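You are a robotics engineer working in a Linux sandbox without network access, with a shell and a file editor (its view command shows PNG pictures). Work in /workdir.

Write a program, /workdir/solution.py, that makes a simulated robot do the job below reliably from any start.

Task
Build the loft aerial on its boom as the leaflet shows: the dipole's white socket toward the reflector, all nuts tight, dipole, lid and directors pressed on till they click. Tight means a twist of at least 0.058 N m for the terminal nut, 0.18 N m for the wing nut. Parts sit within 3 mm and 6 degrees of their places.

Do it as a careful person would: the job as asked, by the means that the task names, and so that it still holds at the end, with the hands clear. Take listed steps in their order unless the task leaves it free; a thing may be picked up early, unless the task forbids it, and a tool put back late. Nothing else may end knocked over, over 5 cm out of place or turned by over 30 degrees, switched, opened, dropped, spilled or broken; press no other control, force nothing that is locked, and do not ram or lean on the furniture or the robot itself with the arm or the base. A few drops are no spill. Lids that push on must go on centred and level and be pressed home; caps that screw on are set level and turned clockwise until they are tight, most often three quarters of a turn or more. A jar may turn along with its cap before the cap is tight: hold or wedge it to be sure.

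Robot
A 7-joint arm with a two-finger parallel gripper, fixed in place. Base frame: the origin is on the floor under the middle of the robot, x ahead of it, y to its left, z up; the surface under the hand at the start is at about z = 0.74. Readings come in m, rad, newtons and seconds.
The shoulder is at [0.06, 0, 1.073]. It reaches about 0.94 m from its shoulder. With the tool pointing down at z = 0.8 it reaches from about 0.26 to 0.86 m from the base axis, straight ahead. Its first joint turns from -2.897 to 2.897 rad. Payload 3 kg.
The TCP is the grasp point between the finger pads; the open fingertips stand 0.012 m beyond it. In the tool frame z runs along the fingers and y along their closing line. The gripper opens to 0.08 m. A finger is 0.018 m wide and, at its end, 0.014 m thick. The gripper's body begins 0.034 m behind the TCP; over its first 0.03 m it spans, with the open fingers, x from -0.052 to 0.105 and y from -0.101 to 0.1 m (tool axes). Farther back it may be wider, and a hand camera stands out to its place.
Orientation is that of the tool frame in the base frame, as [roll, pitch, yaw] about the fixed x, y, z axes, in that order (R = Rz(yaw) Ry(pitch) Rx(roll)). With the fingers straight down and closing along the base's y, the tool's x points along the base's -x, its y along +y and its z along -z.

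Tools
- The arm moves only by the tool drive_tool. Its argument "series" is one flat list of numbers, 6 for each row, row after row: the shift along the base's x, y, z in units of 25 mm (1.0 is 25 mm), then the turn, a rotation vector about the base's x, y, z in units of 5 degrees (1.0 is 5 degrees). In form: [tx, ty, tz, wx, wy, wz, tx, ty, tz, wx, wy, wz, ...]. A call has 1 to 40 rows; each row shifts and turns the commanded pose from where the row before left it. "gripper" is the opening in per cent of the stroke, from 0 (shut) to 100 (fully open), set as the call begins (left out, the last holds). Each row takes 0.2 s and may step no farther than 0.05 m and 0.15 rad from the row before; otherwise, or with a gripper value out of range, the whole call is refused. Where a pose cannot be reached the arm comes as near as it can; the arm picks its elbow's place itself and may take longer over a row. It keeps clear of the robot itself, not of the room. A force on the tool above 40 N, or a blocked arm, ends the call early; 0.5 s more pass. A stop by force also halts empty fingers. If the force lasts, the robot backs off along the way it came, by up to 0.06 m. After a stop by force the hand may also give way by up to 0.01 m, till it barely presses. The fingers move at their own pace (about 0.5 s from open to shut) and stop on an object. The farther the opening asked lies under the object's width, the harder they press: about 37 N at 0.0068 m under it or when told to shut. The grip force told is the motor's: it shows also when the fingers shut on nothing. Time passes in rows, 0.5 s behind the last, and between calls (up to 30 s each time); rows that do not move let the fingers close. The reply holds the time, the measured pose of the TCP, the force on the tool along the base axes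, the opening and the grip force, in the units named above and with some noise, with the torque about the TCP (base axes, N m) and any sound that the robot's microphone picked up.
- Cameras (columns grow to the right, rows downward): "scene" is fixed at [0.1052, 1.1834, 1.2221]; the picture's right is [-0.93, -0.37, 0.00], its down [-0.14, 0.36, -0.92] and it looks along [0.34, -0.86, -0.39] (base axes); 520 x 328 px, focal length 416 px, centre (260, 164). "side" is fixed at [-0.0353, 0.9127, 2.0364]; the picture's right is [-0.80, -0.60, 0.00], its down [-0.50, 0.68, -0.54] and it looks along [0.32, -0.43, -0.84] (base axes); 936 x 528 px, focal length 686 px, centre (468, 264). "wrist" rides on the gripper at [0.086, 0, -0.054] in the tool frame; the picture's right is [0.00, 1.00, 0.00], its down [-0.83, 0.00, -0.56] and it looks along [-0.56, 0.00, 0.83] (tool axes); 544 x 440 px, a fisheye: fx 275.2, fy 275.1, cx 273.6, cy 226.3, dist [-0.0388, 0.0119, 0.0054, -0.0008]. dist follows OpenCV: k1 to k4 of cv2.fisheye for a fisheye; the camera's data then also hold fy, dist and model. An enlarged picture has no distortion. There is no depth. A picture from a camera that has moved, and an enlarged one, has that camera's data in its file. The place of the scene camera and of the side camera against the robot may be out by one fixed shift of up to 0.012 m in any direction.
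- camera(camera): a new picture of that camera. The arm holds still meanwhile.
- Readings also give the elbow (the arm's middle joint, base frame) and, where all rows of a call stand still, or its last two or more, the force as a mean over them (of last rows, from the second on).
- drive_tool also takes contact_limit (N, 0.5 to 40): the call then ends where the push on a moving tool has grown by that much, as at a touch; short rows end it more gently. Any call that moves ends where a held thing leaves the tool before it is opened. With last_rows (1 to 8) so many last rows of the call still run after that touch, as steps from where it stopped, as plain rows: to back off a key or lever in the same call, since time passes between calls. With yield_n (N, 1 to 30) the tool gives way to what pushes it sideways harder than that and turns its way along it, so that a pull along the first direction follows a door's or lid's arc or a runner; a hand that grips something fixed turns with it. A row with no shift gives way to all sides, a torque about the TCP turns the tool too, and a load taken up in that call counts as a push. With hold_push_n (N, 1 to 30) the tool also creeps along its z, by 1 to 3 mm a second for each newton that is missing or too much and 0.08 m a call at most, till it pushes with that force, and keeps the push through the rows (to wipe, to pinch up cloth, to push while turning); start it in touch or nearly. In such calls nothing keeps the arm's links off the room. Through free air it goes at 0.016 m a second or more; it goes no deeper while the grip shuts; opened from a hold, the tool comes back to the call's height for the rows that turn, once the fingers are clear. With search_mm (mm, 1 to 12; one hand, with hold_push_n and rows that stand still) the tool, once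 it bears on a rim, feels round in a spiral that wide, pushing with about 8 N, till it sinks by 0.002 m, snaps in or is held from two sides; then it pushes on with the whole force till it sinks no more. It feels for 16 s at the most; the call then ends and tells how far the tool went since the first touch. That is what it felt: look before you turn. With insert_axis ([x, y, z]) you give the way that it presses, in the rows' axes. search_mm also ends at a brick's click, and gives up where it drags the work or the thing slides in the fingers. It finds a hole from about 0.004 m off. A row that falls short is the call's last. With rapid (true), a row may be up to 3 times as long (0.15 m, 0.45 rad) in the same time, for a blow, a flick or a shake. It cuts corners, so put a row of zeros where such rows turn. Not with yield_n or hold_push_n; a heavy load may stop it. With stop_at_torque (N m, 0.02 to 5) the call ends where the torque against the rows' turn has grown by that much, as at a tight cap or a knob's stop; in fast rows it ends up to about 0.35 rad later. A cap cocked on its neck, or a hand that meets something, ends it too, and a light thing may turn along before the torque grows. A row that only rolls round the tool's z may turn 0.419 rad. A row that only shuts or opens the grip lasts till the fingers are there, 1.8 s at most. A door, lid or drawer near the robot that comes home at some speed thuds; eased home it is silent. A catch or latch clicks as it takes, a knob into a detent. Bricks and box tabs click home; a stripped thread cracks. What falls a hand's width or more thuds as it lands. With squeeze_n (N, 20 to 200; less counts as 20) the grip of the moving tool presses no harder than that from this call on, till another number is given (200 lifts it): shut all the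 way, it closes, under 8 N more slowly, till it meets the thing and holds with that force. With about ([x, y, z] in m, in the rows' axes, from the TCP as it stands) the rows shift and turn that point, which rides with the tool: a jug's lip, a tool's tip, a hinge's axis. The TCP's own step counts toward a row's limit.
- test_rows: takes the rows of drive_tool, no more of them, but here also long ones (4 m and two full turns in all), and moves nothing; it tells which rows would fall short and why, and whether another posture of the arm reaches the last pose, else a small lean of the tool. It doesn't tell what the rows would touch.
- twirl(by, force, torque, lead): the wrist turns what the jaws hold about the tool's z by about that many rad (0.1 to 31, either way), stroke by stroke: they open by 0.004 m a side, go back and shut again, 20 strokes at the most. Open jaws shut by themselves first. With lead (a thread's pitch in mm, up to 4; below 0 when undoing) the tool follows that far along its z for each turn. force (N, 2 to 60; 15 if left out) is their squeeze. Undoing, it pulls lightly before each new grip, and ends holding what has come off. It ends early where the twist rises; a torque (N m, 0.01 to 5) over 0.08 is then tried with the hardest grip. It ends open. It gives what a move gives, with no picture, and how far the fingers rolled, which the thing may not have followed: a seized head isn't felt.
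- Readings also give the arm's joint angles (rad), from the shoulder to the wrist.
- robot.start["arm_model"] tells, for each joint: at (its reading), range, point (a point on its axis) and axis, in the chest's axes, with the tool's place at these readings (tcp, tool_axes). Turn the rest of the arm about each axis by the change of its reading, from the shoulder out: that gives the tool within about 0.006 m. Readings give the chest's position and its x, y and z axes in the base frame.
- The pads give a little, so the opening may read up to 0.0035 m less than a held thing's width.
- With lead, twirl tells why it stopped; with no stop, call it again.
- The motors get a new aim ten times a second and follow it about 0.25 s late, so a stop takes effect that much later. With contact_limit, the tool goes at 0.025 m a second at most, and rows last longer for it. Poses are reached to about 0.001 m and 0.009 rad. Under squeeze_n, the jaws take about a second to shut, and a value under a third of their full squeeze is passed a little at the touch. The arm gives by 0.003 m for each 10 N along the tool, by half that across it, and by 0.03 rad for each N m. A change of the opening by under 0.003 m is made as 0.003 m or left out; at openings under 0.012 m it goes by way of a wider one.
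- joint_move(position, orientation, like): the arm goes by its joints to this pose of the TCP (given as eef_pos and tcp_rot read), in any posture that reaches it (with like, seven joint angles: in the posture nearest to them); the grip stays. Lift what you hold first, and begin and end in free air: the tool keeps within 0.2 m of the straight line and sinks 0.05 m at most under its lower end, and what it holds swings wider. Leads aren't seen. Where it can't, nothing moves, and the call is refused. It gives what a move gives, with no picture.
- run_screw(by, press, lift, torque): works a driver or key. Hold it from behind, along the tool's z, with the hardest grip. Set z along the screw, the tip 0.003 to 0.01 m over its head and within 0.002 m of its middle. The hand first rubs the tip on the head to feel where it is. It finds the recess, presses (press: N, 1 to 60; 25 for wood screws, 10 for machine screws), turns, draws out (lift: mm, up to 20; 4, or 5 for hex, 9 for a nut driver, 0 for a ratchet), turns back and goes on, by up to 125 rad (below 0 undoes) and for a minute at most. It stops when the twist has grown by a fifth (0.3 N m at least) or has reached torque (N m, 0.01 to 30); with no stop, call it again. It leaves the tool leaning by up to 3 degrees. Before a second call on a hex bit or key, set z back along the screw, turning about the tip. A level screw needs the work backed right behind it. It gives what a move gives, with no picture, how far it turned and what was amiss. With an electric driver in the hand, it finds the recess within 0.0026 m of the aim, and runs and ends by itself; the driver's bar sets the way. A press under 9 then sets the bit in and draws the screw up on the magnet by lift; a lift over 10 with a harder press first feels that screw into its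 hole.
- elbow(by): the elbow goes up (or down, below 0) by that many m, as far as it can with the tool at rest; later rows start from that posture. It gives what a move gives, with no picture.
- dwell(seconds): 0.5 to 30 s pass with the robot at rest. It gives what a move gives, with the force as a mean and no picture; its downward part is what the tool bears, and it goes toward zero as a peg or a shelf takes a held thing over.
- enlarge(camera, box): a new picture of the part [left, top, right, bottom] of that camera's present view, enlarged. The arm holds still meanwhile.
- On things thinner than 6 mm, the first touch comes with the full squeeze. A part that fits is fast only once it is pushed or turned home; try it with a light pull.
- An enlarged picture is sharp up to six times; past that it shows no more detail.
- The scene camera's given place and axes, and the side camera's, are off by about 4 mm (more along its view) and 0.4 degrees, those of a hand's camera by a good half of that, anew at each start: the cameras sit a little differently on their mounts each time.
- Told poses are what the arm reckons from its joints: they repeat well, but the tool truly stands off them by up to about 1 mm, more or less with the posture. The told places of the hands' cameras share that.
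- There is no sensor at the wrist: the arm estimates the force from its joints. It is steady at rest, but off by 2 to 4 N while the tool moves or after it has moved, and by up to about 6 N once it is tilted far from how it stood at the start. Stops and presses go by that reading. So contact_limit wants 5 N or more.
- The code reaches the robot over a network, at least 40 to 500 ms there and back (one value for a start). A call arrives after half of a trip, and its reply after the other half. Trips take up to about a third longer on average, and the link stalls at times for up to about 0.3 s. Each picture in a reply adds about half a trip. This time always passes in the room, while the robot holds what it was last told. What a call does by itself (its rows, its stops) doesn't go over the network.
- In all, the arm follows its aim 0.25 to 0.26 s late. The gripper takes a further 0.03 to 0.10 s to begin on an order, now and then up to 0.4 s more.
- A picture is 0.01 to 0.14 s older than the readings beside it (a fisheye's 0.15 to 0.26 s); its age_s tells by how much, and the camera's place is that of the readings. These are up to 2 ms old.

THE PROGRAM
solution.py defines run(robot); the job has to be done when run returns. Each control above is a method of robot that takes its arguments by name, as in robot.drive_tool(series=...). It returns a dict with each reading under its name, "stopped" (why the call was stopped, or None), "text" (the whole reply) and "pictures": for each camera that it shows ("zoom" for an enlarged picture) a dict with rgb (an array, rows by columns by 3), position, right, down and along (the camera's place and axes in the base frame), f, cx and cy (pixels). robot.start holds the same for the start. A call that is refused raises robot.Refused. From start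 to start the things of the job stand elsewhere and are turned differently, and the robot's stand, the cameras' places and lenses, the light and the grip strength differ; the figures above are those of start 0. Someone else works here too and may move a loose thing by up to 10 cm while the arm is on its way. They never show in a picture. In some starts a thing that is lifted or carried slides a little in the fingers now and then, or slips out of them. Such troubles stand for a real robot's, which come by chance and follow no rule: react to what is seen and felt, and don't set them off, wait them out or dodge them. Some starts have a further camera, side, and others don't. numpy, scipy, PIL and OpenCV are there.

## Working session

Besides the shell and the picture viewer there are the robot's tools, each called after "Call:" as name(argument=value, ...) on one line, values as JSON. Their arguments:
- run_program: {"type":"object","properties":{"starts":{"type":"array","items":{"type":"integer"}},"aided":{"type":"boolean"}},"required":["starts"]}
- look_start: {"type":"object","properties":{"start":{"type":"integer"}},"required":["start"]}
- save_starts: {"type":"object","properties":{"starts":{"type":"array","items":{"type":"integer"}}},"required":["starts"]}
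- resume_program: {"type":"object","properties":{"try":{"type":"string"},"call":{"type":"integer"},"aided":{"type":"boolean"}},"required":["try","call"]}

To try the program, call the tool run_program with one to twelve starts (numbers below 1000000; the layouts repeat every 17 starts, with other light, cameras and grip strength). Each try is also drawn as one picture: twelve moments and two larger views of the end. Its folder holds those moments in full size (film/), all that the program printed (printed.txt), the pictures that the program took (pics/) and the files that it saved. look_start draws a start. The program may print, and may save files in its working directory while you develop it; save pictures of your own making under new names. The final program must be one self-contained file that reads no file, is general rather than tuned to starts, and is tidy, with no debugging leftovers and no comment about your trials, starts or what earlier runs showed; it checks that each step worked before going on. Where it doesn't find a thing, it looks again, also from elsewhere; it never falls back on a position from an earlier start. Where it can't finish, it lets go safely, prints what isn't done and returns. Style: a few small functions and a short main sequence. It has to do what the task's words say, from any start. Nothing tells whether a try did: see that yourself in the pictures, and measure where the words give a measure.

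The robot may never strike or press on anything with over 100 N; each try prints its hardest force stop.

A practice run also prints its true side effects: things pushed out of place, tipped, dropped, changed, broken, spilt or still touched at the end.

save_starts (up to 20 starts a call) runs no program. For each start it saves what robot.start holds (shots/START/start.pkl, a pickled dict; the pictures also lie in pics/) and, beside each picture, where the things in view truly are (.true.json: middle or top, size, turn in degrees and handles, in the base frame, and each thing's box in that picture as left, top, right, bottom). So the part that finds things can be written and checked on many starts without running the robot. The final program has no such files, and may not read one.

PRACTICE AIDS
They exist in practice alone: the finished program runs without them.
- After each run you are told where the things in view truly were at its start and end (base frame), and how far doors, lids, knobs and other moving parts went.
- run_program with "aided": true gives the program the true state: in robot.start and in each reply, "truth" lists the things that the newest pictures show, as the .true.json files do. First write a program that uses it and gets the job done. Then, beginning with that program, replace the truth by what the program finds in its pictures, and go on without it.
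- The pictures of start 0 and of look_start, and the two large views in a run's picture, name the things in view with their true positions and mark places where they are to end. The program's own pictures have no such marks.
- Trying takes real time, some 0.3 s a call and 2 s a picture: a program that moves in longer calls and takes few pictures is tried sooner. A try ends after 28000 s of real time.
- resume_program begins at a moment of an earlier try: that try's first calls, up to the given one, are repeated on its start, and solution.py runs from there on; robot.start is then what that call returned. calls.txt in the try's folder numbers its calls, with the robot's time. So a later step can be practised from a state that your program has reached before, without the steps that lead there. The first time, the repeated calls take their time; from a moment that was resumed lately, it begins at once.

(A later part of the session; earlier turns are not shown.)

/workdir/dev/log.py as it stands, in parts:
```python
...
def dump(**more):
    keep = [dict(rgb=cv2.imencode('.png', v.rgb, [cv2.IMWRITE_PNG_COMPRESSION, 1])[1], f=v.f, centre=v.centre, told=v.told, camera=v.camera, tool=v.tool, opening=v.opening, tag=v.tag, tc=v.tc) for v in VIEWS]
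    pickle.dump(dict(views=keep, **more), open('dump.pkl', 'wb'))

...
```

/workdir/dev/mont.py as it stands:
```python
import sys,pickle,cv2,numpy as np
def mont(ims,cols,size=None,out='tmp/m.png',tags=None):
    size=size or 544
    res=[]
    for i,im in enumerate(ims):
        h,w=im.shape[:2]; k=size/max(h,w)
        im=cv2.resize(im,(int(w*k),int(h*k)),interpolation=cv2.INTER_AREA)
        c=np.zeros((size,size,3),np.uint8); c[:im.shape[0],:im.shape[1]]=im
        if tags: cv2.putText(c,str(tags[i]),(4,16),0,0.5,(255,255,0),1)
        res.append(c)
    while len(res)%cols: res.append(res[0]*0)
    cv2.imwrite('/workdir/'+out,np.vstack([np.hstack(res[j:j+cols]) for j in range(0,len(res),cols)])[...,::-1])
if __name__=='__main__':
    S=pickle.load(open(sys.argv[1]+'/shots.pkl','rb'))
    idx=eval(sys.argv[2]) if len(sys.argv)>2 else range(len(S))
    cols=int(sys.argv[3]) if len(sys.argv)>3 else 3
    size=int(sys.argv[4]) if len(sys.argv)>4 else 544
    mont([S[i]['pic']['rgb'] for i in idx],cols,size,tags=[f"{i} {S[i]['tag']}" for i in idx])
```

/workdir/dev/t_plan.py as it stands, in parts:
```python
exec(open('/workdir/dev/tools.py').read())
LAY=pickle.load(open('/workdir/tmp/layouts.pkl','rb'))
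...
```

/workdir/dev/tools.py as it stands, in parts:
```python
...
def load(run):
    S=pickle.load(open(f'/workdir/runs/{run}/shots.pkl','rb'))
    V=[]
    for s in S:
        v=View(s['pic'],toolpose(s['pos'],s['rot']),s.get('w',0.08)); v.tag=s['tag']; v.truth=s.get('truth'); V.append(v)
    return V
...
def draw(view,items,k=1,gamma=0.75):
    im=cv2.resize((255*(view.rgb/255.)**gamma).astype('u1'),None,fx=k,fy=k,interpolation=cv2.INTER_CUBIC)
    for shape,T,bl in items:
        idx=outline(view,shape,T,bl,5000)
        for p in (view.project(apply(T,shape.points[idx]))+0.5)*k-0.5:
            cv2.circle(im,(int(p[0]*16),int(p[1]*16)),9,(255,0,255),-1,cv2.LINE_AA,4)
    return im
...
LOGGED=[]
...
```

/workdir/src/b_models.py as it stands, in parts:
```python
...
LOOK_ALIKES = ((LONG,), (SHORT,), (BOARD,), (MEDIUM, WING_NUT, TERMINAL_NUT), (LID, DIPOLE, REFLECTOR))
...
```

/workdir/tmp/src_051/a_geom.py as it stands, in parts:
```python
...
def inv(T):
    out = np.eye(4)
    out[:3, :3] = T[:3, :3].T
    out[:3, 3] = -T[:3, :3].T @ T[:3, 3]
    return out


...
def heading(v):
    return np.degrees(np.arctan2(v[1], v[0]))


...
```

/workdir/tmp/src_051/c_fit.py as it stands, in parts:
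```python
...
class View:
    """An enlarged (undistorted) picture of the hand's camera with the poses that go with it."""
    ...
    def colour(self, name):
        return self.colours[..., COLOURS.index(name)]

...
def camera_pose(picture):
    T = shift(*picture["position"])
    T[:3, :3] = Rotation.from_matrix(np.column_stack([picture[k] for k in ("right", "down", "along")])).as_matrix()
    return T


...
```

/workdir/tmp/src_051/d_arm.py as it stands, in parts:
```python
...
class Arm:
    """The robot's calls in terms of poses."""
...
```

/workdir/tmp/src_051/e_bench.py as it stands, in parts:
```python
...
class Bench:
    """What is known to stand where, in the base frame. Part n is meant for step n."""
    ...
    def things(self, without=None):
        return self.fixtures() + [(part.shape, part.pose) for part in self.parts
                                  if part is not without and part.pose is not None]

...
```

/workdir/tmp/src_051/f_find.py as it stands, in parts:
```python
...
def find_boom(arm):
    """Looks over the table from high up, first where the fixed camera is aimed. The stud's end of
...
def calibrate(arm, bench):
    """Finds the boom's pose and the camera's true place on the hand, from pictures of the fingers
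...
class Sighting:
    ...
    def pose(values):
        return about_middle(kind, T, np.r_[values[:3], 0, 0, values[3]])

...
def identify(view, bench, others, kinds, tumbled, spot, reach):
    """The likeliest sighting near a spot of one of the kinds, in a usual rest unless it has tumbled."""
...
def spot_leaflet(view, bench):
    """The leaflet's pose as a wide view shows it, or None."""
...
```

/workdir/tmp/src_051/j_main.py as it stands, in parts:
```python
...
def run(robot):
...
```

```bash
cd /workdir; ls runs/051_start298 runs/051_start298/film; ls runs/051_start298/pics | wc -l; ls runs/051_start298/pics | head -8; head -c 1500 runs/051_start298/calls.txt; for s in 300 302 308; do echo; echo == $s; uniq -c runs/051_start$s/printed.txt | cut -c1-150; done
```

```text
runs/051_start298:
calls.txt
film
film.png
pics
printed.txt
solution.py

runs/051_start298/film:
00_0s.png
01_55s.png
02_129s.png
03_217s.png
04_339s.png
05_531s.png
06_817s.png
07_1014s.png
08_1271s.png
09_1599s.png
10_1971s.png
11_2419s.png
224
000_scene.json
000_scene.png
000_side.json
000_side.png
000_wrist.json
000_wrist.png
003_zoom.json
003_zoom.png
1 2.7 s joint_move
2 4.0 s dwell
3 4.3 s enlarge
4 9.7 s joint_move
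5 11.1 s dwell
6 11.4 s enlarge
7 15.5 s joint_move
8 16.8 s dwell
9 17.2 s enlarge
10 21.2 s joint_move
11 22.6 s dwell
12 23.0 s enlarge
13 25.9 s joint_move
14 27.3 s dwell
15 27.6 s enlarge
16 31.6 s joint_move
17 33.0 s dwell
18 33.3 s enlarge
19 37.3 s joint_move
20 38.6 s dwell
21 39.0 s enlarge
22 40.5 s dwell
23 40.9 s enlarge
24 42.4 s dwell
25 42.8 s enlarge
26 47.5 s drive_tool
27 48.5 s drive_tool
28 49.9 s dwell
29 50.2 s enlarge
30 55.2 s drive_tool
31 56.8 s joint_move
32 57.8 s drive_tool
33 59.2 s dwell
34 59.6 s enlarge
35 71.2 s drive_tool
36 72.3 s drive_tool
37 73.6 s dwell
38 73.9 s enlarge
39 78.7 s drive_tool
40 79.7 s drive_tool
41 81.1 s dwell
42 81.4 s enlarge
43 89.0 s drive_tool
44 90.0 s drive_tool
45 91.4 s dwell
46 91.7 s enlarge
47 95.8 s drive_tool
48 97.3 s joint_move
49 98.8 s joint_move
50 99.8 s drive_tool
51 101.1 s dwell
52 101.5 s enlarge
53 105.2 s drive_tool
54 106.3 s drive_tool
55 107.6 s dwell
56 107.9 s enlarge
57 111.0 s drive_tool
58 119.9 s drive_tool
59 121.7 s drive_tool
60 123.3 s joint_move
61 124.3 s drive_tool
62 125.6 s dwell
63 126.0 s enlarge
64 128.6 s drive_tool
65 129.6 s drive_tool
66 130.6 s drive_tool
67 131.7 s drive_tool
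68 133.4 s drive_tool
69 135.8 s drive_tool
70 137.0 s drive_tool
71 141.6 s drive_tool
72 145.3 s drive_tool
73 147.7 s drive_tool
74 148.9 s drive_tool
75 150.8 s drive_tool
76 153.0 s drive_tool
77 158.0 s drive_tool
78 15
== 300
      1 Starting again: a move fell short (stopped in row 5: the held thing left the tool).
      1 Starting again: a move fell short (stopped in row 7: the held thing left the tool).
      1 Starting again: a move fell short (stopped in row 16: the held thing left the tool).
      1 Starting again: a move fell short (stopped in row 4: the held thing left the tool).
     19 Starting again: the hand cannot get at the matching board.
      1 Stopped: the matching board could not be mounted. Not mounted: matching board, terminal nut, terminal nut, lid, red director, red director, ye

== 302
      1 Starting again: the red director did not come up with the hand.
      9 Starting again: the hand cannot get at the red director.
      1 Starting again: a move fell short (stopped in row 31: the held thing left the tool).
      1 Starting again: a move fell short (stopped in row 19: the held thing left the tool).
      4 Starting again: the hand cannot get at the red director.
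      1 Starting again: the matching board did not come up with the hand.
      4 Starting again: the hand cannot get at the red director.
      1 Starting again: a move fell short (stopped in row 19: the held thing left the tool).
     21 Starting again: the hand cannot get at the terminal nut.
      1 Stopped: the terminal nut could not be mounted. Not mounted: terminal nut, terminal nut, lid, red director, red director, yellow director, yel

== 308
      2 Starting again: the grip on the blue director missed.
      2 Starting again: the hand cannot get at the blue director.
      1 Starting again: the reflector has shifted in the fingers.
     32 Starting again: the hand cannot get at the blue director.
      1 Starting again: the red director did not come up with the hand.
     32 Starting again: the hand cannot get at the blue director.
      1 Stopped: the blue director could not be mounted. Not mounted: blue director, blue director, blue director.
```

View /workdir/runs/051_start298/film.png

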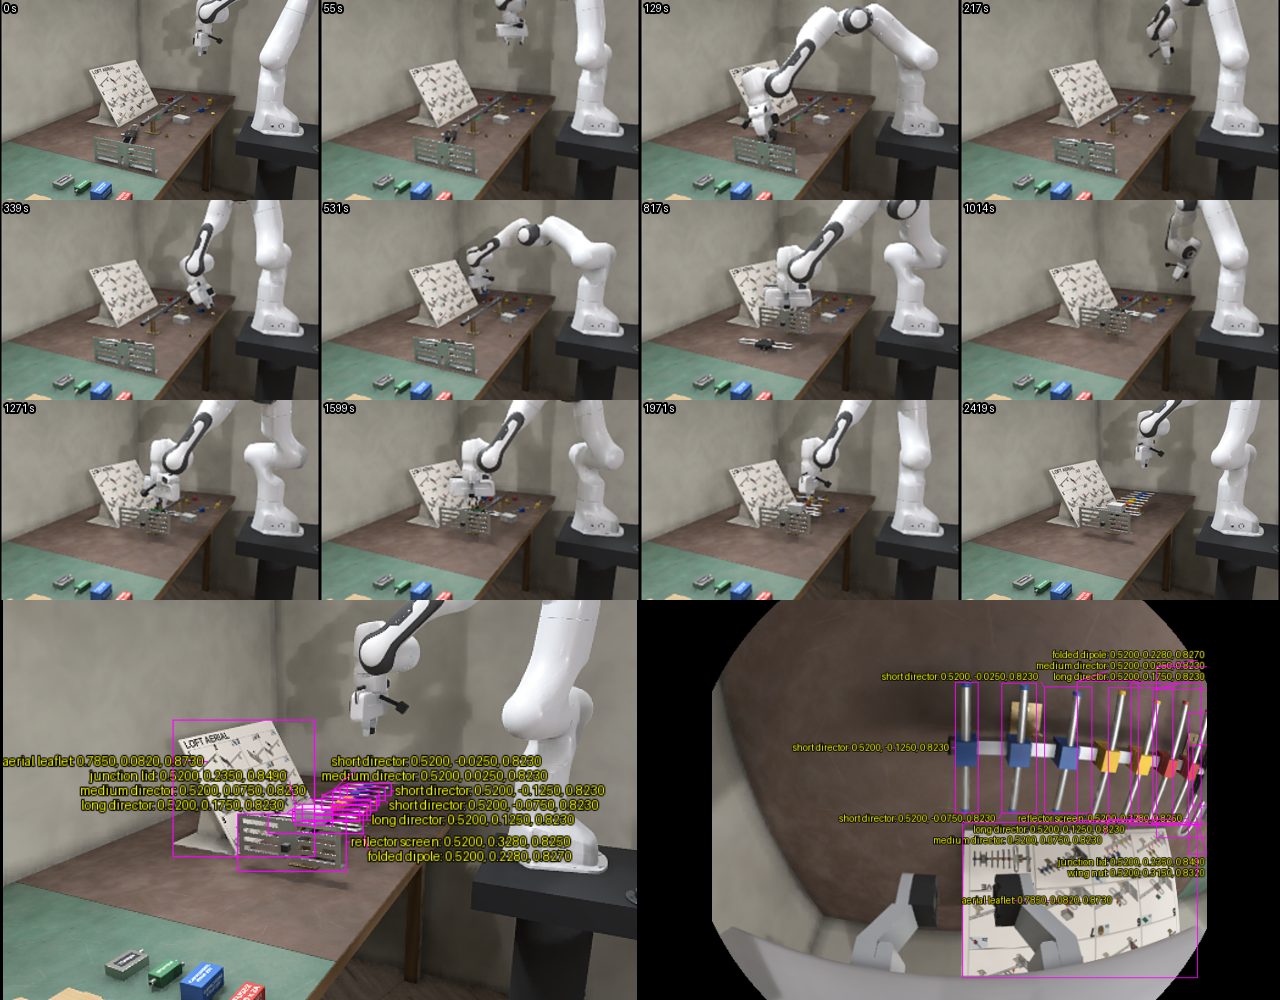

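```bash
cd /workdir && cat > dev/sheet.py <<'E'
import sys,glob,cv2,os
sys.path.insert(0,'/workdir/dev')
from mont import mont
fs=sorted(glob.glob(f'/workdir/runs/{sys.argv[1]}/pics/*_zoom.png'),key=lambda f:int(os.path.basename(f).split('_')[0]))
idx=[i for i in eval(sys.argv[2]) if -len(fs)<=i<len(fs)]
print(len(fs),'pictures')
mont([cv2.imread(fs[i])[...,::-1] for i in idx],int(sys.argv[3]),int(sys.argv[4]),tags=[f"{i%len(fs)} c{os.path.basename(fs[i]).split('_')[0]}" for i in idx])
E
python dev/sheet.py 051_start298 "range(9,63)" 9 170; cat runs/051_start298/pics/003_zoom.json | head -c 900
```

```text
109 pictures
{"position": [0.5303, -0.0362, 1.295], "right": [0.0727, 0.9973, 0.0022], "down": [0.9412, -0.0693, 0.3307], "along": [0.33, -0.022, -0.9437], "f": 219.1, "cx": 275.5, "cy": 366.2, "age_s": 0.199}
```

View /workdir/tmp/m.png

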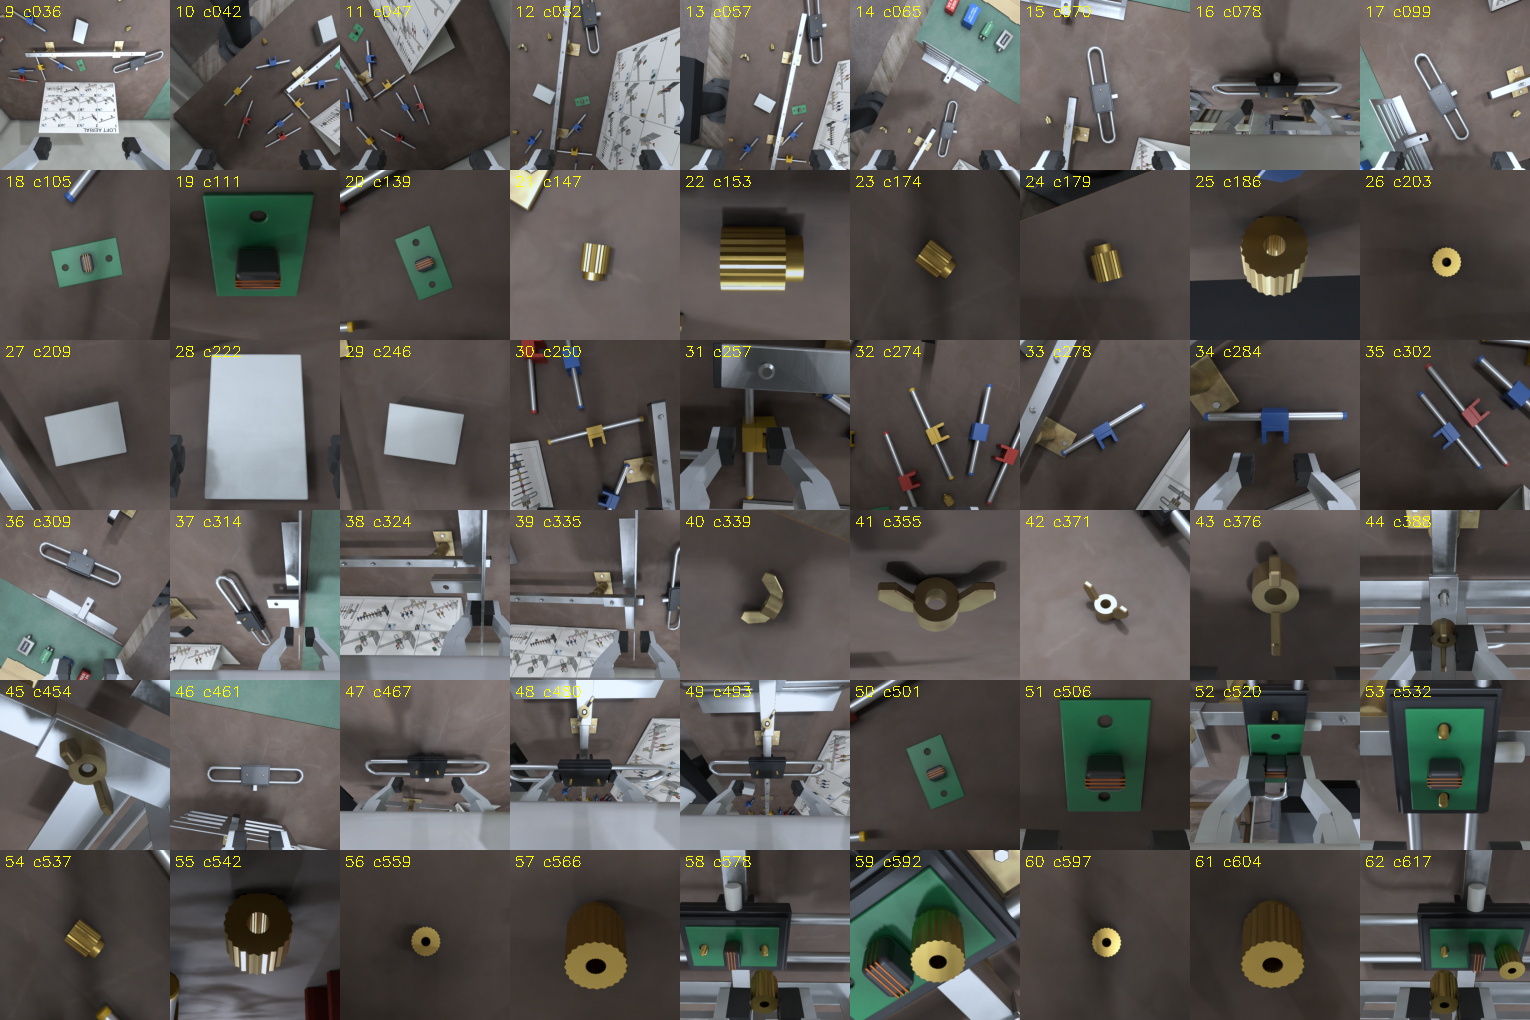

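```bash
cd /workdir && cat src/c_fit.py
```

```text
# ---------------------------------------------------------------- pictures

COLOURS = ("light", "paper", "gold", "red", "blue", "green")
VAGUE = ("tube", "coil", "prop", "shank", "hand")


def ramp(value, start, end):
    return np.clip((value - start) / (end - start), 0, 1)


def near_glare(white, gold, size):
    """Where brass mirrors a lamp: the white patches on it, up to size pixels across, with their yellow halos."""
    count, labels, stats, _ = cv2.connectedComponentsWithStats(np.uint8(white > 0.5))
    touches = np.bincount(labels[cv2.dilate(gold, np.ones((5, 5))) > 0.5], minlength=count) > 3
    glare = np.uint8(touches & (stats[:, 2:4].max(1) < size) & (stats[:, 4] > size ** 2 / 40))[labels]
    return cv2.dilate(glare, np.ones((int(size / 8) * 2 + 1,) * 2)) > 0


def colour_maps(rgb, table_colour, glare_size):
    """How much each pixel looks like each of COLOURS, judged by its hue against the table's."""
    red, green, blue = np.moveaxis(np.log(rgb + 8) - np.log(table_colour + 8), -1, 0)
    u, v = red - green, blue - green
    greyer, yellower = 0.62 * v - 0.79 * u, -0.62 * u - 0.79 * v
    light = ramp(greyer, 0.06, 0.13) * ramp(greyer, 0.36, 0.28) * ramp(np.abs(yellower), 0.12, 0.07)
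    bright = ramp(np.minimum(red, blue), 0.4, 0.65)
    white = bright * ramp(yellower, 0.11, 0.06)
    paper = cv2.morphologyEx(ramp(green - np.median(green), 0.3, 0.6), cv2.MORPH_CLOSE, np.ones((15, 15)))
    gold = ramp(yellower, 0.04, 0.11) * ramp(u, -0.26, -0.2)
    gold = np.where(near_glare(white, gold, glare_size), np.maximum(bright, gold * ramp(yellower, 0.13, 0.2)), gold)
    return np.dstack([np.maximum(light, white), paper, gold, ramp(u, 0.12, 0.28) * ramp(v, -0.3, -0.2),
                      ramp(v, 0.2, 0.3), ramp(u, -0.25, -0.4) * ramp(v, 0.1, 0.03)]).astype(np.float32)


class View:
    """An enlarged (undistorted) picture of the hand's camera with the poses that go with it."""

    def __init__(self, picture, tool, camera, opening, table_colour):
        self.rgb, self.tool, self.camera, self.opening = picture["rgb"], tool, camera, opening
        self.f, self.centre = picture["f"], np.array([picture["cx"], picture["cy"]]) - 0.5
        self.smooth = cv2.GaussianBlur(self.rgb.astype(np.float32), (0, 0), 0.9)
        self.middle_colour = np.median(self.smooth[::4, ::4], axis=(0, 1))
        self.colours = colour_maps(self.smooth, self.middle_colour if table_colour is None else table_colour,
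                                   4 + 0.026 * self.f / (self.eye[2] - TABLE_Z))
        self.layers = np.dstack([self.smooth, 100 * self.colour("gold"), 100 * self.colour("paper")]).astype(np.float32)

    eye = property(lambda self: self.camera[:3, 3])

    def colour(self, name):
        return self.colours[..., COLOURS.index(name)]

    def project(self, points):
        q = apply(inv(self.camera), points)
        return self.centre + self.f * q[..., :2] / np.maximum(q[..., 2:], 1e-3)

    def shows(self, pixels, border=3):
        return ((pixels > border) & (pixels < np.array(self.rgb.shape[1::-1]) - 1 - border)).all(-1)

    def fingers(self):
        return [(FINGER, self.tool @ turn(Z, a) @ shift(y=self.opening / 2)) for a in (0, 180)]

    def hand(self):
        return [(hand_shape(round(self.opening / MM), seen=True), self.tool)]

    def top_view(self, image, frame, cells):
        """An image of this view laid onto the plane z = 0 of a frame (rows y, columns x)."""
        grid = np.stack(np.meshgrid(cells, cells, [0.0]), -1)[:, :, 0]
        return cv2.remap(image, self.project(apply(frame, grid)).astype(np.float32), None, cv2.INTER_LINEAR)

    def uncovered(self, things, margin=2):
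        """1 where the picture shows none of the things, else 0."""
        mask = np.ones(self.rgb.shape[:2], np.float32)
        for shape, T in things:
            for solid in shape.solids:
                points = apply(T, solid)
                if apply(inv(self.camera), points)[:, 2].max() > 0.01:
                    fill(mask, self.project(points), 0)
        return cv2.erode(mask, np.ones((2 * margin + 1,) * 2))


def fill(image, pixels, value):
    cv2.fillConvexPoly(image, cv2.convexHull((np.clip(pixels, -3e4, 3e4) * 8).astype(np.int32)), value, shift=3)


def camera_pose(picture):
    T = shift(*picture["position"])
    T[:3, :3] = Rotation.from_matrix(np.column_stack([picture[k] for k in ("right", "down", "along")])).as_matrix()
    return T


# ---------------------------------------------------------------- fitting models to a picture's edges

def outline(view, shape, T, blockers, limit=500):
    """Indices of the shape's edge points that the view shows. Of brass only the rim counts."""
    eye = apply(inv(T), view.eye)
    sight = eye - shape.points
    front_a, front_b = (shape.face_a * sight).sum(1) > 0, (shape.face_b * sight).sum(1) > 0
    crease = shape.sharp & front_a & (shape.edge_colours != "gold")
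    index = np.flatnonzero(((front_a != front_b) | crease) & ~np.isin(shape.edge_colours, VAGUE))
    index = index[view.shows(view.project(apply(T, shape.points[index])))]
    index = index[::len(index) // (3 * limit) + 1]
    index = index[~shape.hides(shape.points[index], eye)]
    index = index[np.unique(view.project(apply(T, shape.points[index])) // 4, axis=0, return_index=True)[1]]
    for other, pose in blockers:
        local = apply(inv(pose) @ T, shape.points[index])
        index = index[~other.hides(local, apply(inv(pose), view.eye), 0.5 * MM)]
    return index


class Edges:
    """The steps in brightness or colour found across each visible model edge, within three widths."""

    def __init__(self, view, shape, T, blockers, width):
        index = outline(view, shape, T, blockers)
        self.points = shape.points[index]
        self.pixels = view.project(apply(T, self.points))
        along = view.project(apply(T, self.points + 0.1 * MM * shape.tangents[index])) - self.pixels
        along /= np.linalg.norm(along, axis=1, keepdims=True) + 1e-9
        self.normals = along[:, ::-1] * (1, -1)
        self.offsets = self.strengths = np.zeros((0, 1))
        self.width = 1.0
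        if len(index):
            self.width = max(1.0, width * view.f / np.median(np.linalg.norm(apply(T, self.points) - view.eye, axis=1)))
            reach = int(3 * self.width) + 2
            gold, paper = (shape.edge_colours[index] == name for name in ("gold", "paper"))
            layers = np.column_stack([~(gold | paper)] * 3 + [gold, paper])[:, None]
            self.search(view, along, np.arange(-reach, reach + 1), layers)

    def search(self, view, along, steps, layers):
        line = self.pixels[:, None] + steps[:, None] * self.normals[:, None]
        profile = layers * sum(cv2.remap(view.layers, (line + k * along[:, None]).astype(np.float32), None,
                                         cv2.INTER_LINEAR, borderMode=cv2.BORDER_REPLICATE) for k in (-2, 0, 2)) / 3
        slope = np.linalg.norm(profile[:, 2:] - profile[:, :-2], axis=2)
        before, here, after = slope[:, :-2], slope[:, 1:-1], slope[:, 2:]
        peak = (here > before) & (here >= after)
        self.offsets = steps[2:-2] + peak * 0.5 * (after - before) / (np.abs(2 * here - before - after) + 1e-6)
        contrast = (here / (profile[:, 2:-2].sum(2) / 3 + np.where(layers[..., 0], 40, 150))) ** 2
        self.strengths = peak * contrast / (contrast + 0.15 ** 2)

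    def misfit(self, view, T):
        """How far each edge point has moved across its edge, in widths."""
        return ((view.project(apply(T, self.points)) - self.pixels) * self.normals).sum(1) / self.width

    def match(self, misfit):
        """The way to the likeliest step from each edge point, and how far to trust it."""
        way = self.offsets / self.width - misfit[:, None]
        weight = self.strengths * np.exp(-0.5 * way ** 2)
        total = weight.sum(1)
        return (weight * way).sum(1) / (total + 1e-9), total / (total + 0.25)


def fit(scene, spread, widths, start=0.0):
    """Finds the parameters for which scene(parameters), a list of (view, shape, pose, blockers),
    lies best on the pictures' edges, looking for them within ever smaller widths (mm). Returns them
    with the share of edge points that found an edge."""
    spread = np.asarray(spread, float)
    values = np.zeros(len(spread)) + start
    for width in widths:
        edges = [Edges(*item, width * MM) for item in scene(values)]

        def misfits(at):
            return [e.misfit(view, T) for e, (view, _, T, _) in zip(edges, scene(at))]

        here = np.concatenate(misfits(values))
        if len(here) < 10:
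            return values, 0.0
        slopes = np.column_stack([(np.concatenate(misfits(values + 0.01 * step)) - here) / 0.01
                                  for step in np.diag(spread)])
        for _ in range(6):
            way, trust = np.hstack([e.match(m) for e, m in zip(edges, misfits(values))])
            weighted = slopes.T * trust / 9
            values = values + spread * np.linalg.solve(weighted @ slopes + np.eye(len(spread)),
                                                       weighted @ way - values / spread)
    return values, float(np.mean(trust > 0.4))
```

```bash
cd /workdir && python dev/sheet.py 051_start300 "range(20,74)" 9 170; cp tmp/m.png tmp/m300.png; python dev/sheet.py 051_start302 "range(0,0)" 9 170 2>/dev/null;  python dev/sheet.py 051_start308 "range(0,0)" 9 170 2>/dev/null
```

```text
103 pictures
166 pictures
246 pictures
```

View /workdir/tmp/m300.png

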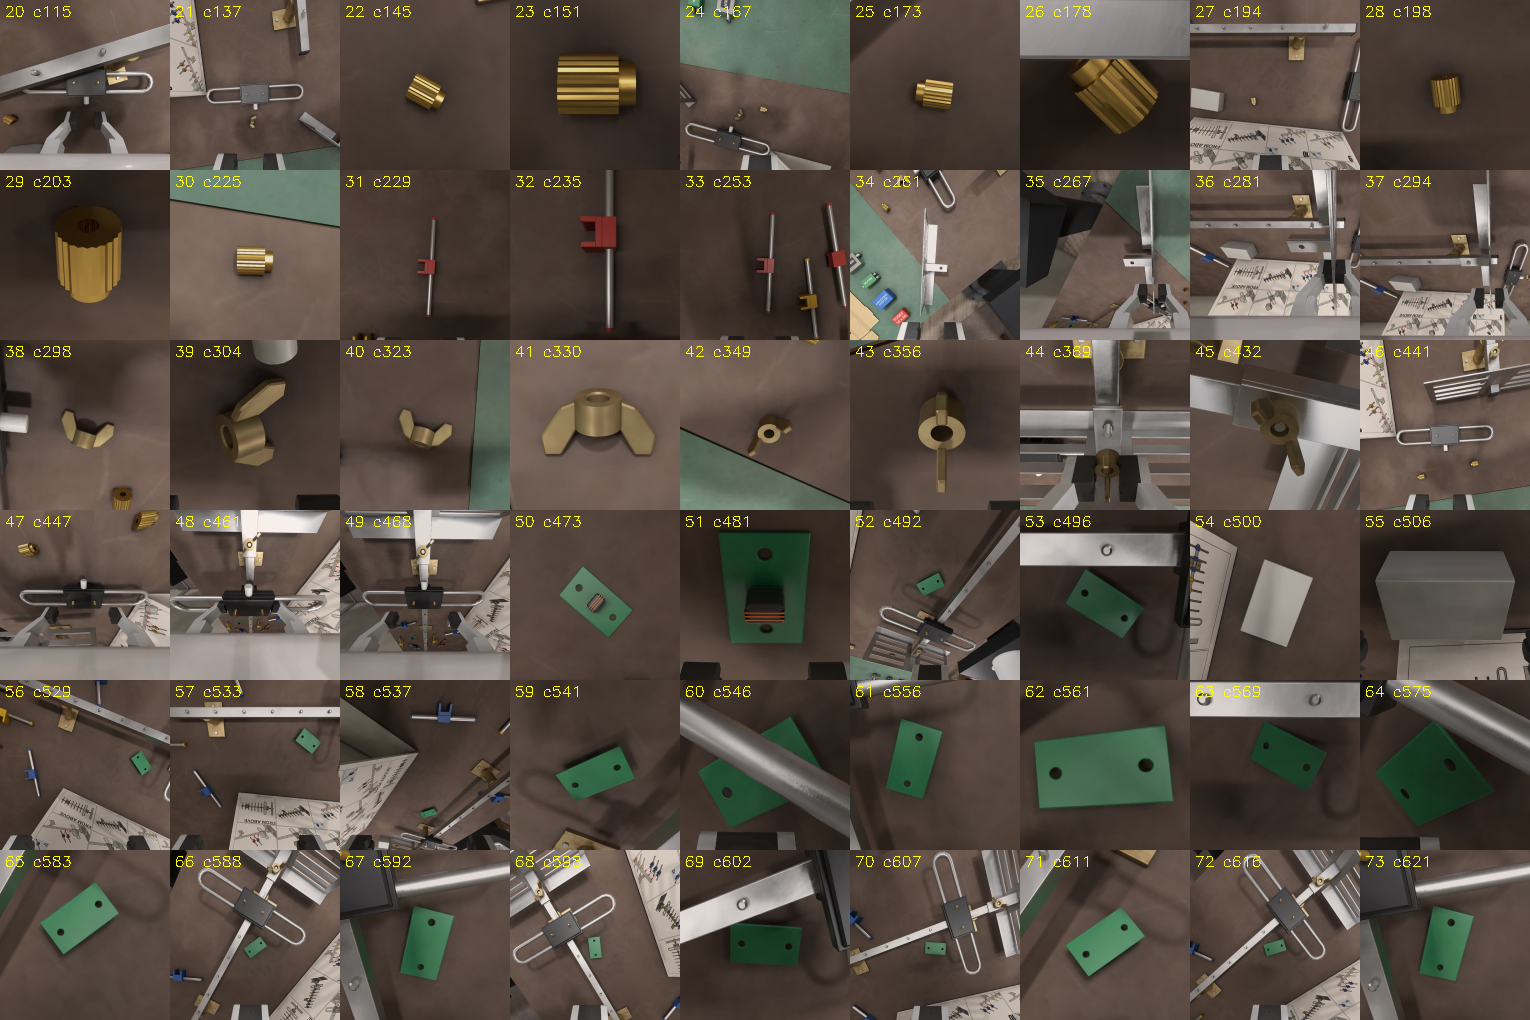

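```bash
cd /workdir && python dev/sheet.py 051_start302 "range(9,141,2)" 11 140; cp tmp/m.png tmp/m302.png; python dev/sheet.py 051_start308 "range(9,63)" 9 170; cp tmp/m.png tmp/m308.png
```

```text
166 pictures
246 pictures
```

View /workdir/tmp/m302.png

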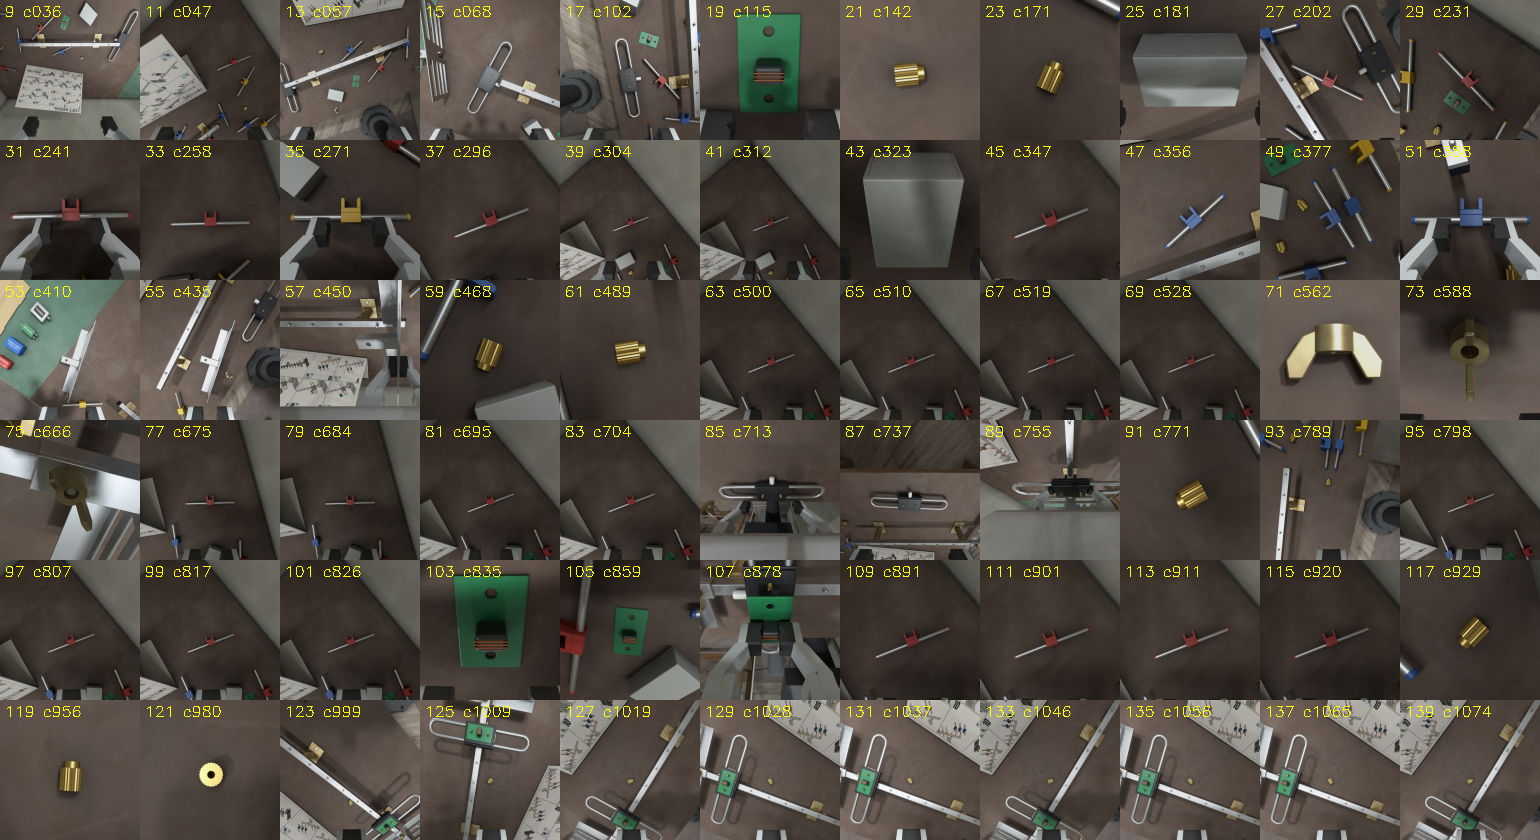

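View /workdir/tmp/m308.png

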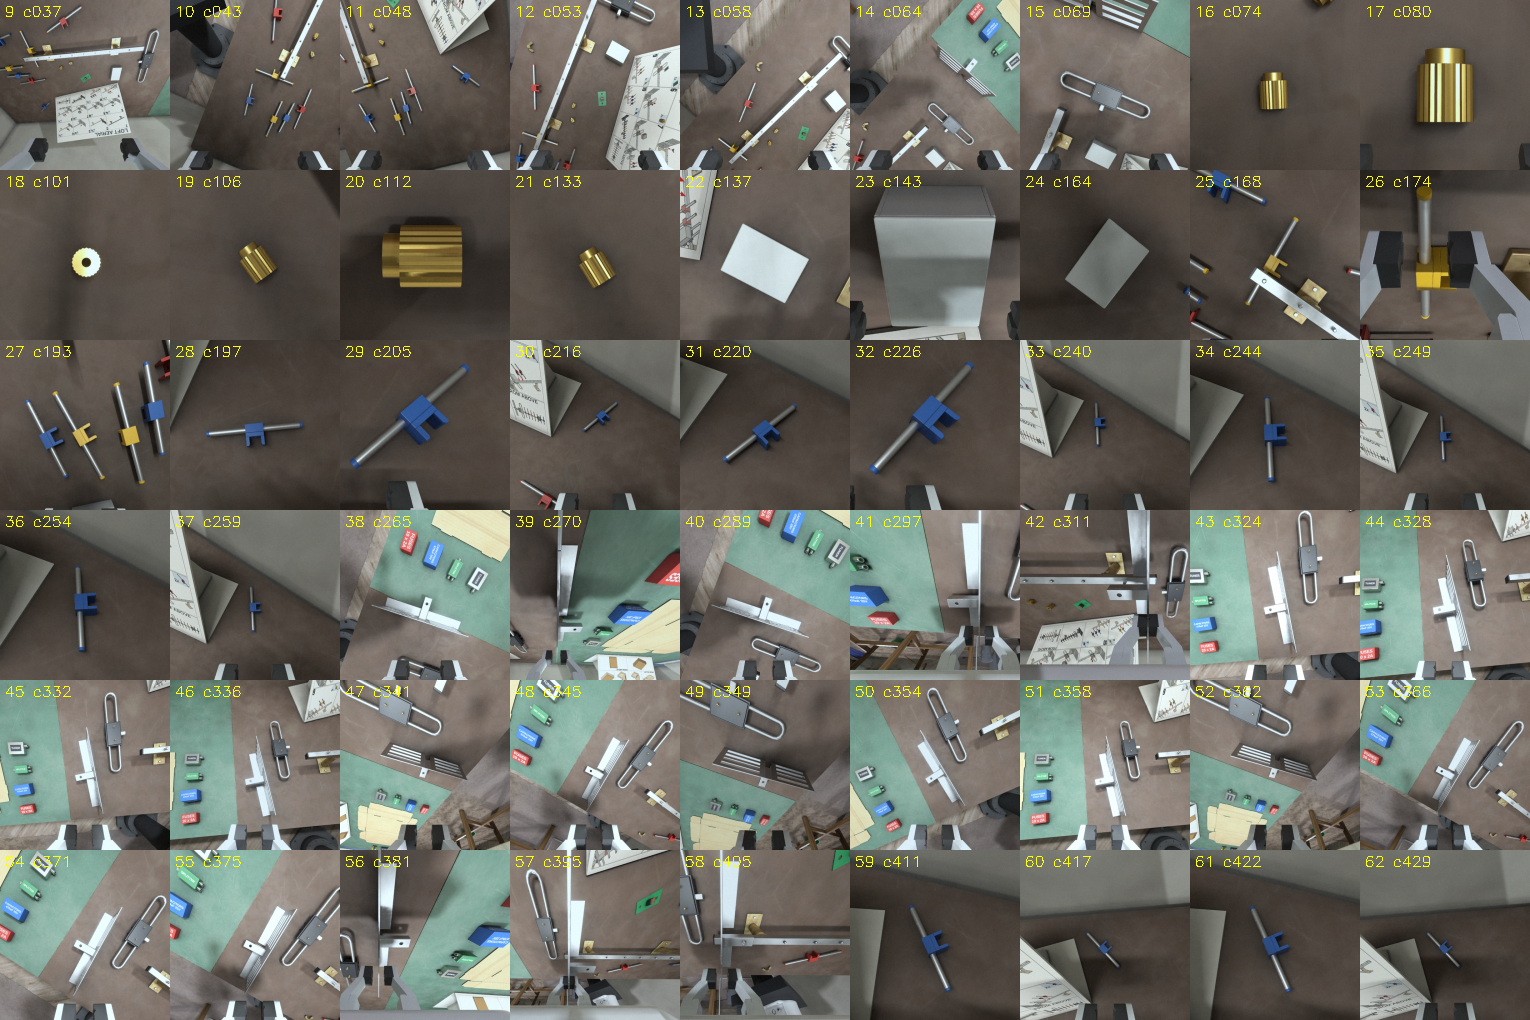

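Call:
save_starts(starts=[298,300,302,308])

```text
shots/298: start.pkl, pics/000_scene.true.json, pics/000_wrist.true.json, pics/000_side.true.json
shots/300: start.pkl, pics/000_scene.true.json, pics/000_wrist.true.json, pics/000_side.true.json
shots/302: start.pkl, pics/000_scene.true.json, pics/000_wrist.true.json, pics/000_side.true.json
shots/308: start.pkl, pics/000_scene.true.json, pics/000_wrist.true.json, pics/000_side.true.json
```

```bash
cd /workdir && cat dev/t_hard.py; cat tmp/hardlist.txt | head -c 600
```

```text
exec(open('/workdir/dev/t_plan.py').read().replace("if __name__=='__main__':","if 0:"))
def case(n):
    """A part dropped or moved near the boom at its step."""
    rng=np.random.default_rng(n); b,kin=make(n%17); k=int(rng.choice(14,p=np.array([1,3,2,2,1,1,2,1,1,1,1,1,1,1])/19))
    for p in b.parts[:k]: p.pose=b.seat(p); p.mounted=True
    p=b.parts[k]; sx=apply(inv(b.boom),b.seat(p)[:3,3])[0]
    for _ in range(2000):
        rest=p.kind.rests[rng.integers(len(p.kind.rests)) if rng.random()<0.4 else rng.integers(min(p.kind.usual,len(p.kind.rests)))]
        T=b.table@shift(sx+rng.normal(0,0.07),rng.normal(0,0.055))@turn(Z,rng.uniform(0,360))@rest
        if b.room(p).around(p.shape,T)>0.001 and min(s.clearance(apply(inv(P)@T,p.shape.cloud),0.01) for s,P in b.things(p))>0.001: p.pose=T; return b,kin,p
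if __name__=='__main__':
    for n in eval(sys.argv[1]):
        b,kin,p=case(n); t=time.time()
        m=next(filter(None,(plan_mount(kin,b,b.room(p),p,p.pose,mg) for mg in MARGINS)),None)
        o,r=(p,m) if m else plan_progress(kin,b,p)
        print(n,'ok' if r else 'FAIL','other' if o is not p else '',p.kind.name,apply(inv(b.table),p.middle)[:2].round(3),'up %.2f'%p.pose[2,2],round(time.time()-t),flush=True)
1,3,6,7,8,9,11,12,14,15,16,19,21,22,25,28,30,35,36,38,39,45,50,59,60,61,63,67,68,69,70,71,73,77,78,81,84,86,88,89,90,91,92,99,104,105,108,111,112,118,122,123,124,127,130,132,138,143,145,146,149,161,162,164,165,166,167,169,171,173,175,177,181,185,189,193,197,203,211,213,221,223,225,231,235,237,
```

```bash
cd /workdir && cat dev/t_plan.py | head -40; cat > dev/replay.py <<'E'
exec(open('/workdir/dev/tools.py').read())
import os
class Replay(Arm):
    """Serves the pictures of an unaided run."""
    def __init__(s, run):
        start=pickle.load(open(f'/workdir/shots/{run.split("start")[1]}/start.pkl','rb'))
        class R: pass
        r=R(); r.start=start; Arm.__init__(s,r)
        s.fs=sorted(glob.glob(f'/workdir/runs/{run}/pics/*_zoom.png'),key=lambda f:int(os.path.basename(f).split('_')[0])); s.n=0
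    def view(s,i,opening=0.08):
        z=json.load(open(s.fs[i][:-3]+'json')); z['rgb']=np.ascontiguousarray(cv2.imread(s.fs[i])[...,::-1])
        tool=camera_pose(z)@inv(s.told_mount)
        return View(z,tool,tool@s.mount,opening,s.table_colour)
    def swing(s,*a): pass
    def picture(s,box): s.n+=1; return s.view(s.n-1)
    def look(s,*a): return s.picture(None)
def replay(run):
    arm,b=Replay(run),Bench(); f=f'/workdir/tmp/cal_{run}.pkl'
    if os.path.exists(f): b.boom,b.leaflet,arm.correction,arm.table_colour=pickle.load(open(f,'rb')); return arm,b
    b.boom=find_boom(arm); print('cal',calibrate(arm,b))
    for _ in range(3):
        if b.leaflet is None: b.leaflet=spot_leaflet(arm.picture(None),b)
    pickle.dump((b.boom,b.leaflet,arm.correction,arm.table_colour),open(f,'wb')); return arm,b
def centre_spot(view,z=0.75):
    h,w=view.rgb.shape[:2]; d=view.camera[:3,:3]@np.r_[(np.array([w/2,h/2])-view.centre)/view.f,1]
    return view.eye+d*(z-view.eye[2])/d[2]
E
cat > tmp/a.py <<'E'
exec(open('/workdir/dev/replay.py').read())
arm,b=replay('051_start298'); ims=[]
for i in (15,17,46):
    v=arm.view(i); LOGGED.clear()
    f=identify(v,b,b.things(),LOOK_ALIKES[-1],[],centre_spot(v),0.03)
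    print(i,f.kind.name,heading(f.pose[:3,0]),LOGGED)
    ims.append(draw(v,[(f.kind.shape,f.pose,[])],2)); ims.append(np.dstack([np.uint8(255*v.colour('light'))]*3))
mont(ims[2:],2,640)
E
python tmp/a.py
```

```text
exec(open('/workdir/dev/tools.py').read())
LAY=pickle.load(open('/workdir/tmp/layouts.pkl','rb'))
def make(n):
    L=LAY[n]; b=Bench(L['boom']); b.leaflet=L['leaflet']
    for name,T in L['parts']:
        next(p for p in b.parts if p.kind.name==name and p.pose is None).pose=T
    return b,Kinematics(L['start'])
def lean(T): return round(np.degrees(np.arcsin(-T[2,0])))
def prep(kin,b,p,out,tag):
    r=plan_progress(kin,b,p)
    if r[0] is not p: tag='!!other:'+tag
    p,r=r
    if not r: out.append(f'!!{tag}FAIL {p.kind.name} {apply(inv(b.table),p.pose[:3,3])[:2].round(3)} up={upright(p.pose)}'); return False
    g,s,d,T=r
    side=np.linalg.norm(((s.laden[1]-s.laden[0])*[[1],[1],[0],[0]])[:3,3])
    out.append(f"{tag}{p.kind.name[:3]}{b.parts.index(p)}({lean(s.tool)}>{lean(d.tool)}{' rough' if g.hold.rough else ' h%d'%p.kind.holds.index(g.hold)}{' side%d'%(side*1000) if side>0 else ''}{' tight' if g.margin<0.005 else ''}{' tw%d'%g.hold.twist if g.hold.rough else ''})")
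    p.pose=T; return True
def sim(n,rng=None):
    b,kin=make(n); out=[]; t=time.time(); ok=True
    if rng is not None:
        for p in rng.choice(b.parts,4,replace=False):
            for _ in range(50):
                a=rng.uniform(0,2*np.pi); d=rng.uniform(0.03,0.1); T=about_middle(p.kind,p.pose,np.r_[d*np.cos(a),d*np.sin(a),0,0,0,rng.normal(0,0.3)])
                q=apply(inv(b.table)@T,p.shape.corners)
                if b.room(p).around(p.shape,T)>0.008 and q[:,1].min()>-0.21 and q[:,1].max()<0.3 and np.linalg.norm(T[:2,3])<max(0.9,np.linalg.norm(p.pose[:2,3])): p.pose=T; break
    for k,p in enumerate(b.parts):
        if p.kind in (REFLECTOR,DIPOLE,LONG,MEDIUM,SHORT) and k in (0,2,7):
            for o in b.parts[k+1:]:
                if not stays_in_reach(kin,b,o): prep(kin,b,o,out,'early:')
        for _ in range(7):
            m=next(filter(None,(plan_mount(kin,b,b.room(p),p,p.pose,mg) for mg in MARGINS)),None)
            if m: break
            if not prep(kin,b,p,out,''): break
        if not m: ok=False; out.append('!!NOMOUNT '+p.kind.name)
        p.pose=b.seat(p); p.mounted=True
    return ok,out,time.time()-t
if __name__=='__main__':
    for n in eval(sys.argv[1]):
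        ok,out,t=sim(n%17,np.random.default_rng(n) if n>=17 else None)
        print(n,ok,len(out),round(t),' '.join(o for o in out if len(sys.argv)>2 or '!!' in o),flush=True)
cal True
15 dipole -160.91578435304203 [('   hyp', [('dip', 0, 0, 60.6, 0.94, 0.78, 24.3), ('dip', 0, 0, 55.8, 0.87, 0.72, 17.8)])]
17 dipole 98.93681291609212 [('   hyp', [('dip', 0, 0, 60.1, 0.93, 0.8, 28.2), ('dip', 0, 0, 54.6, 0.84, 0.7, 17.1)])]
46 dipole 99.5413927836314 [('   hyp', [('dip', 0, 0, 59.6, 0.93, 0.87, 31.2), ('dip', 0, 0, 55.5, 0.86, 0.75, 19.5)])]
```

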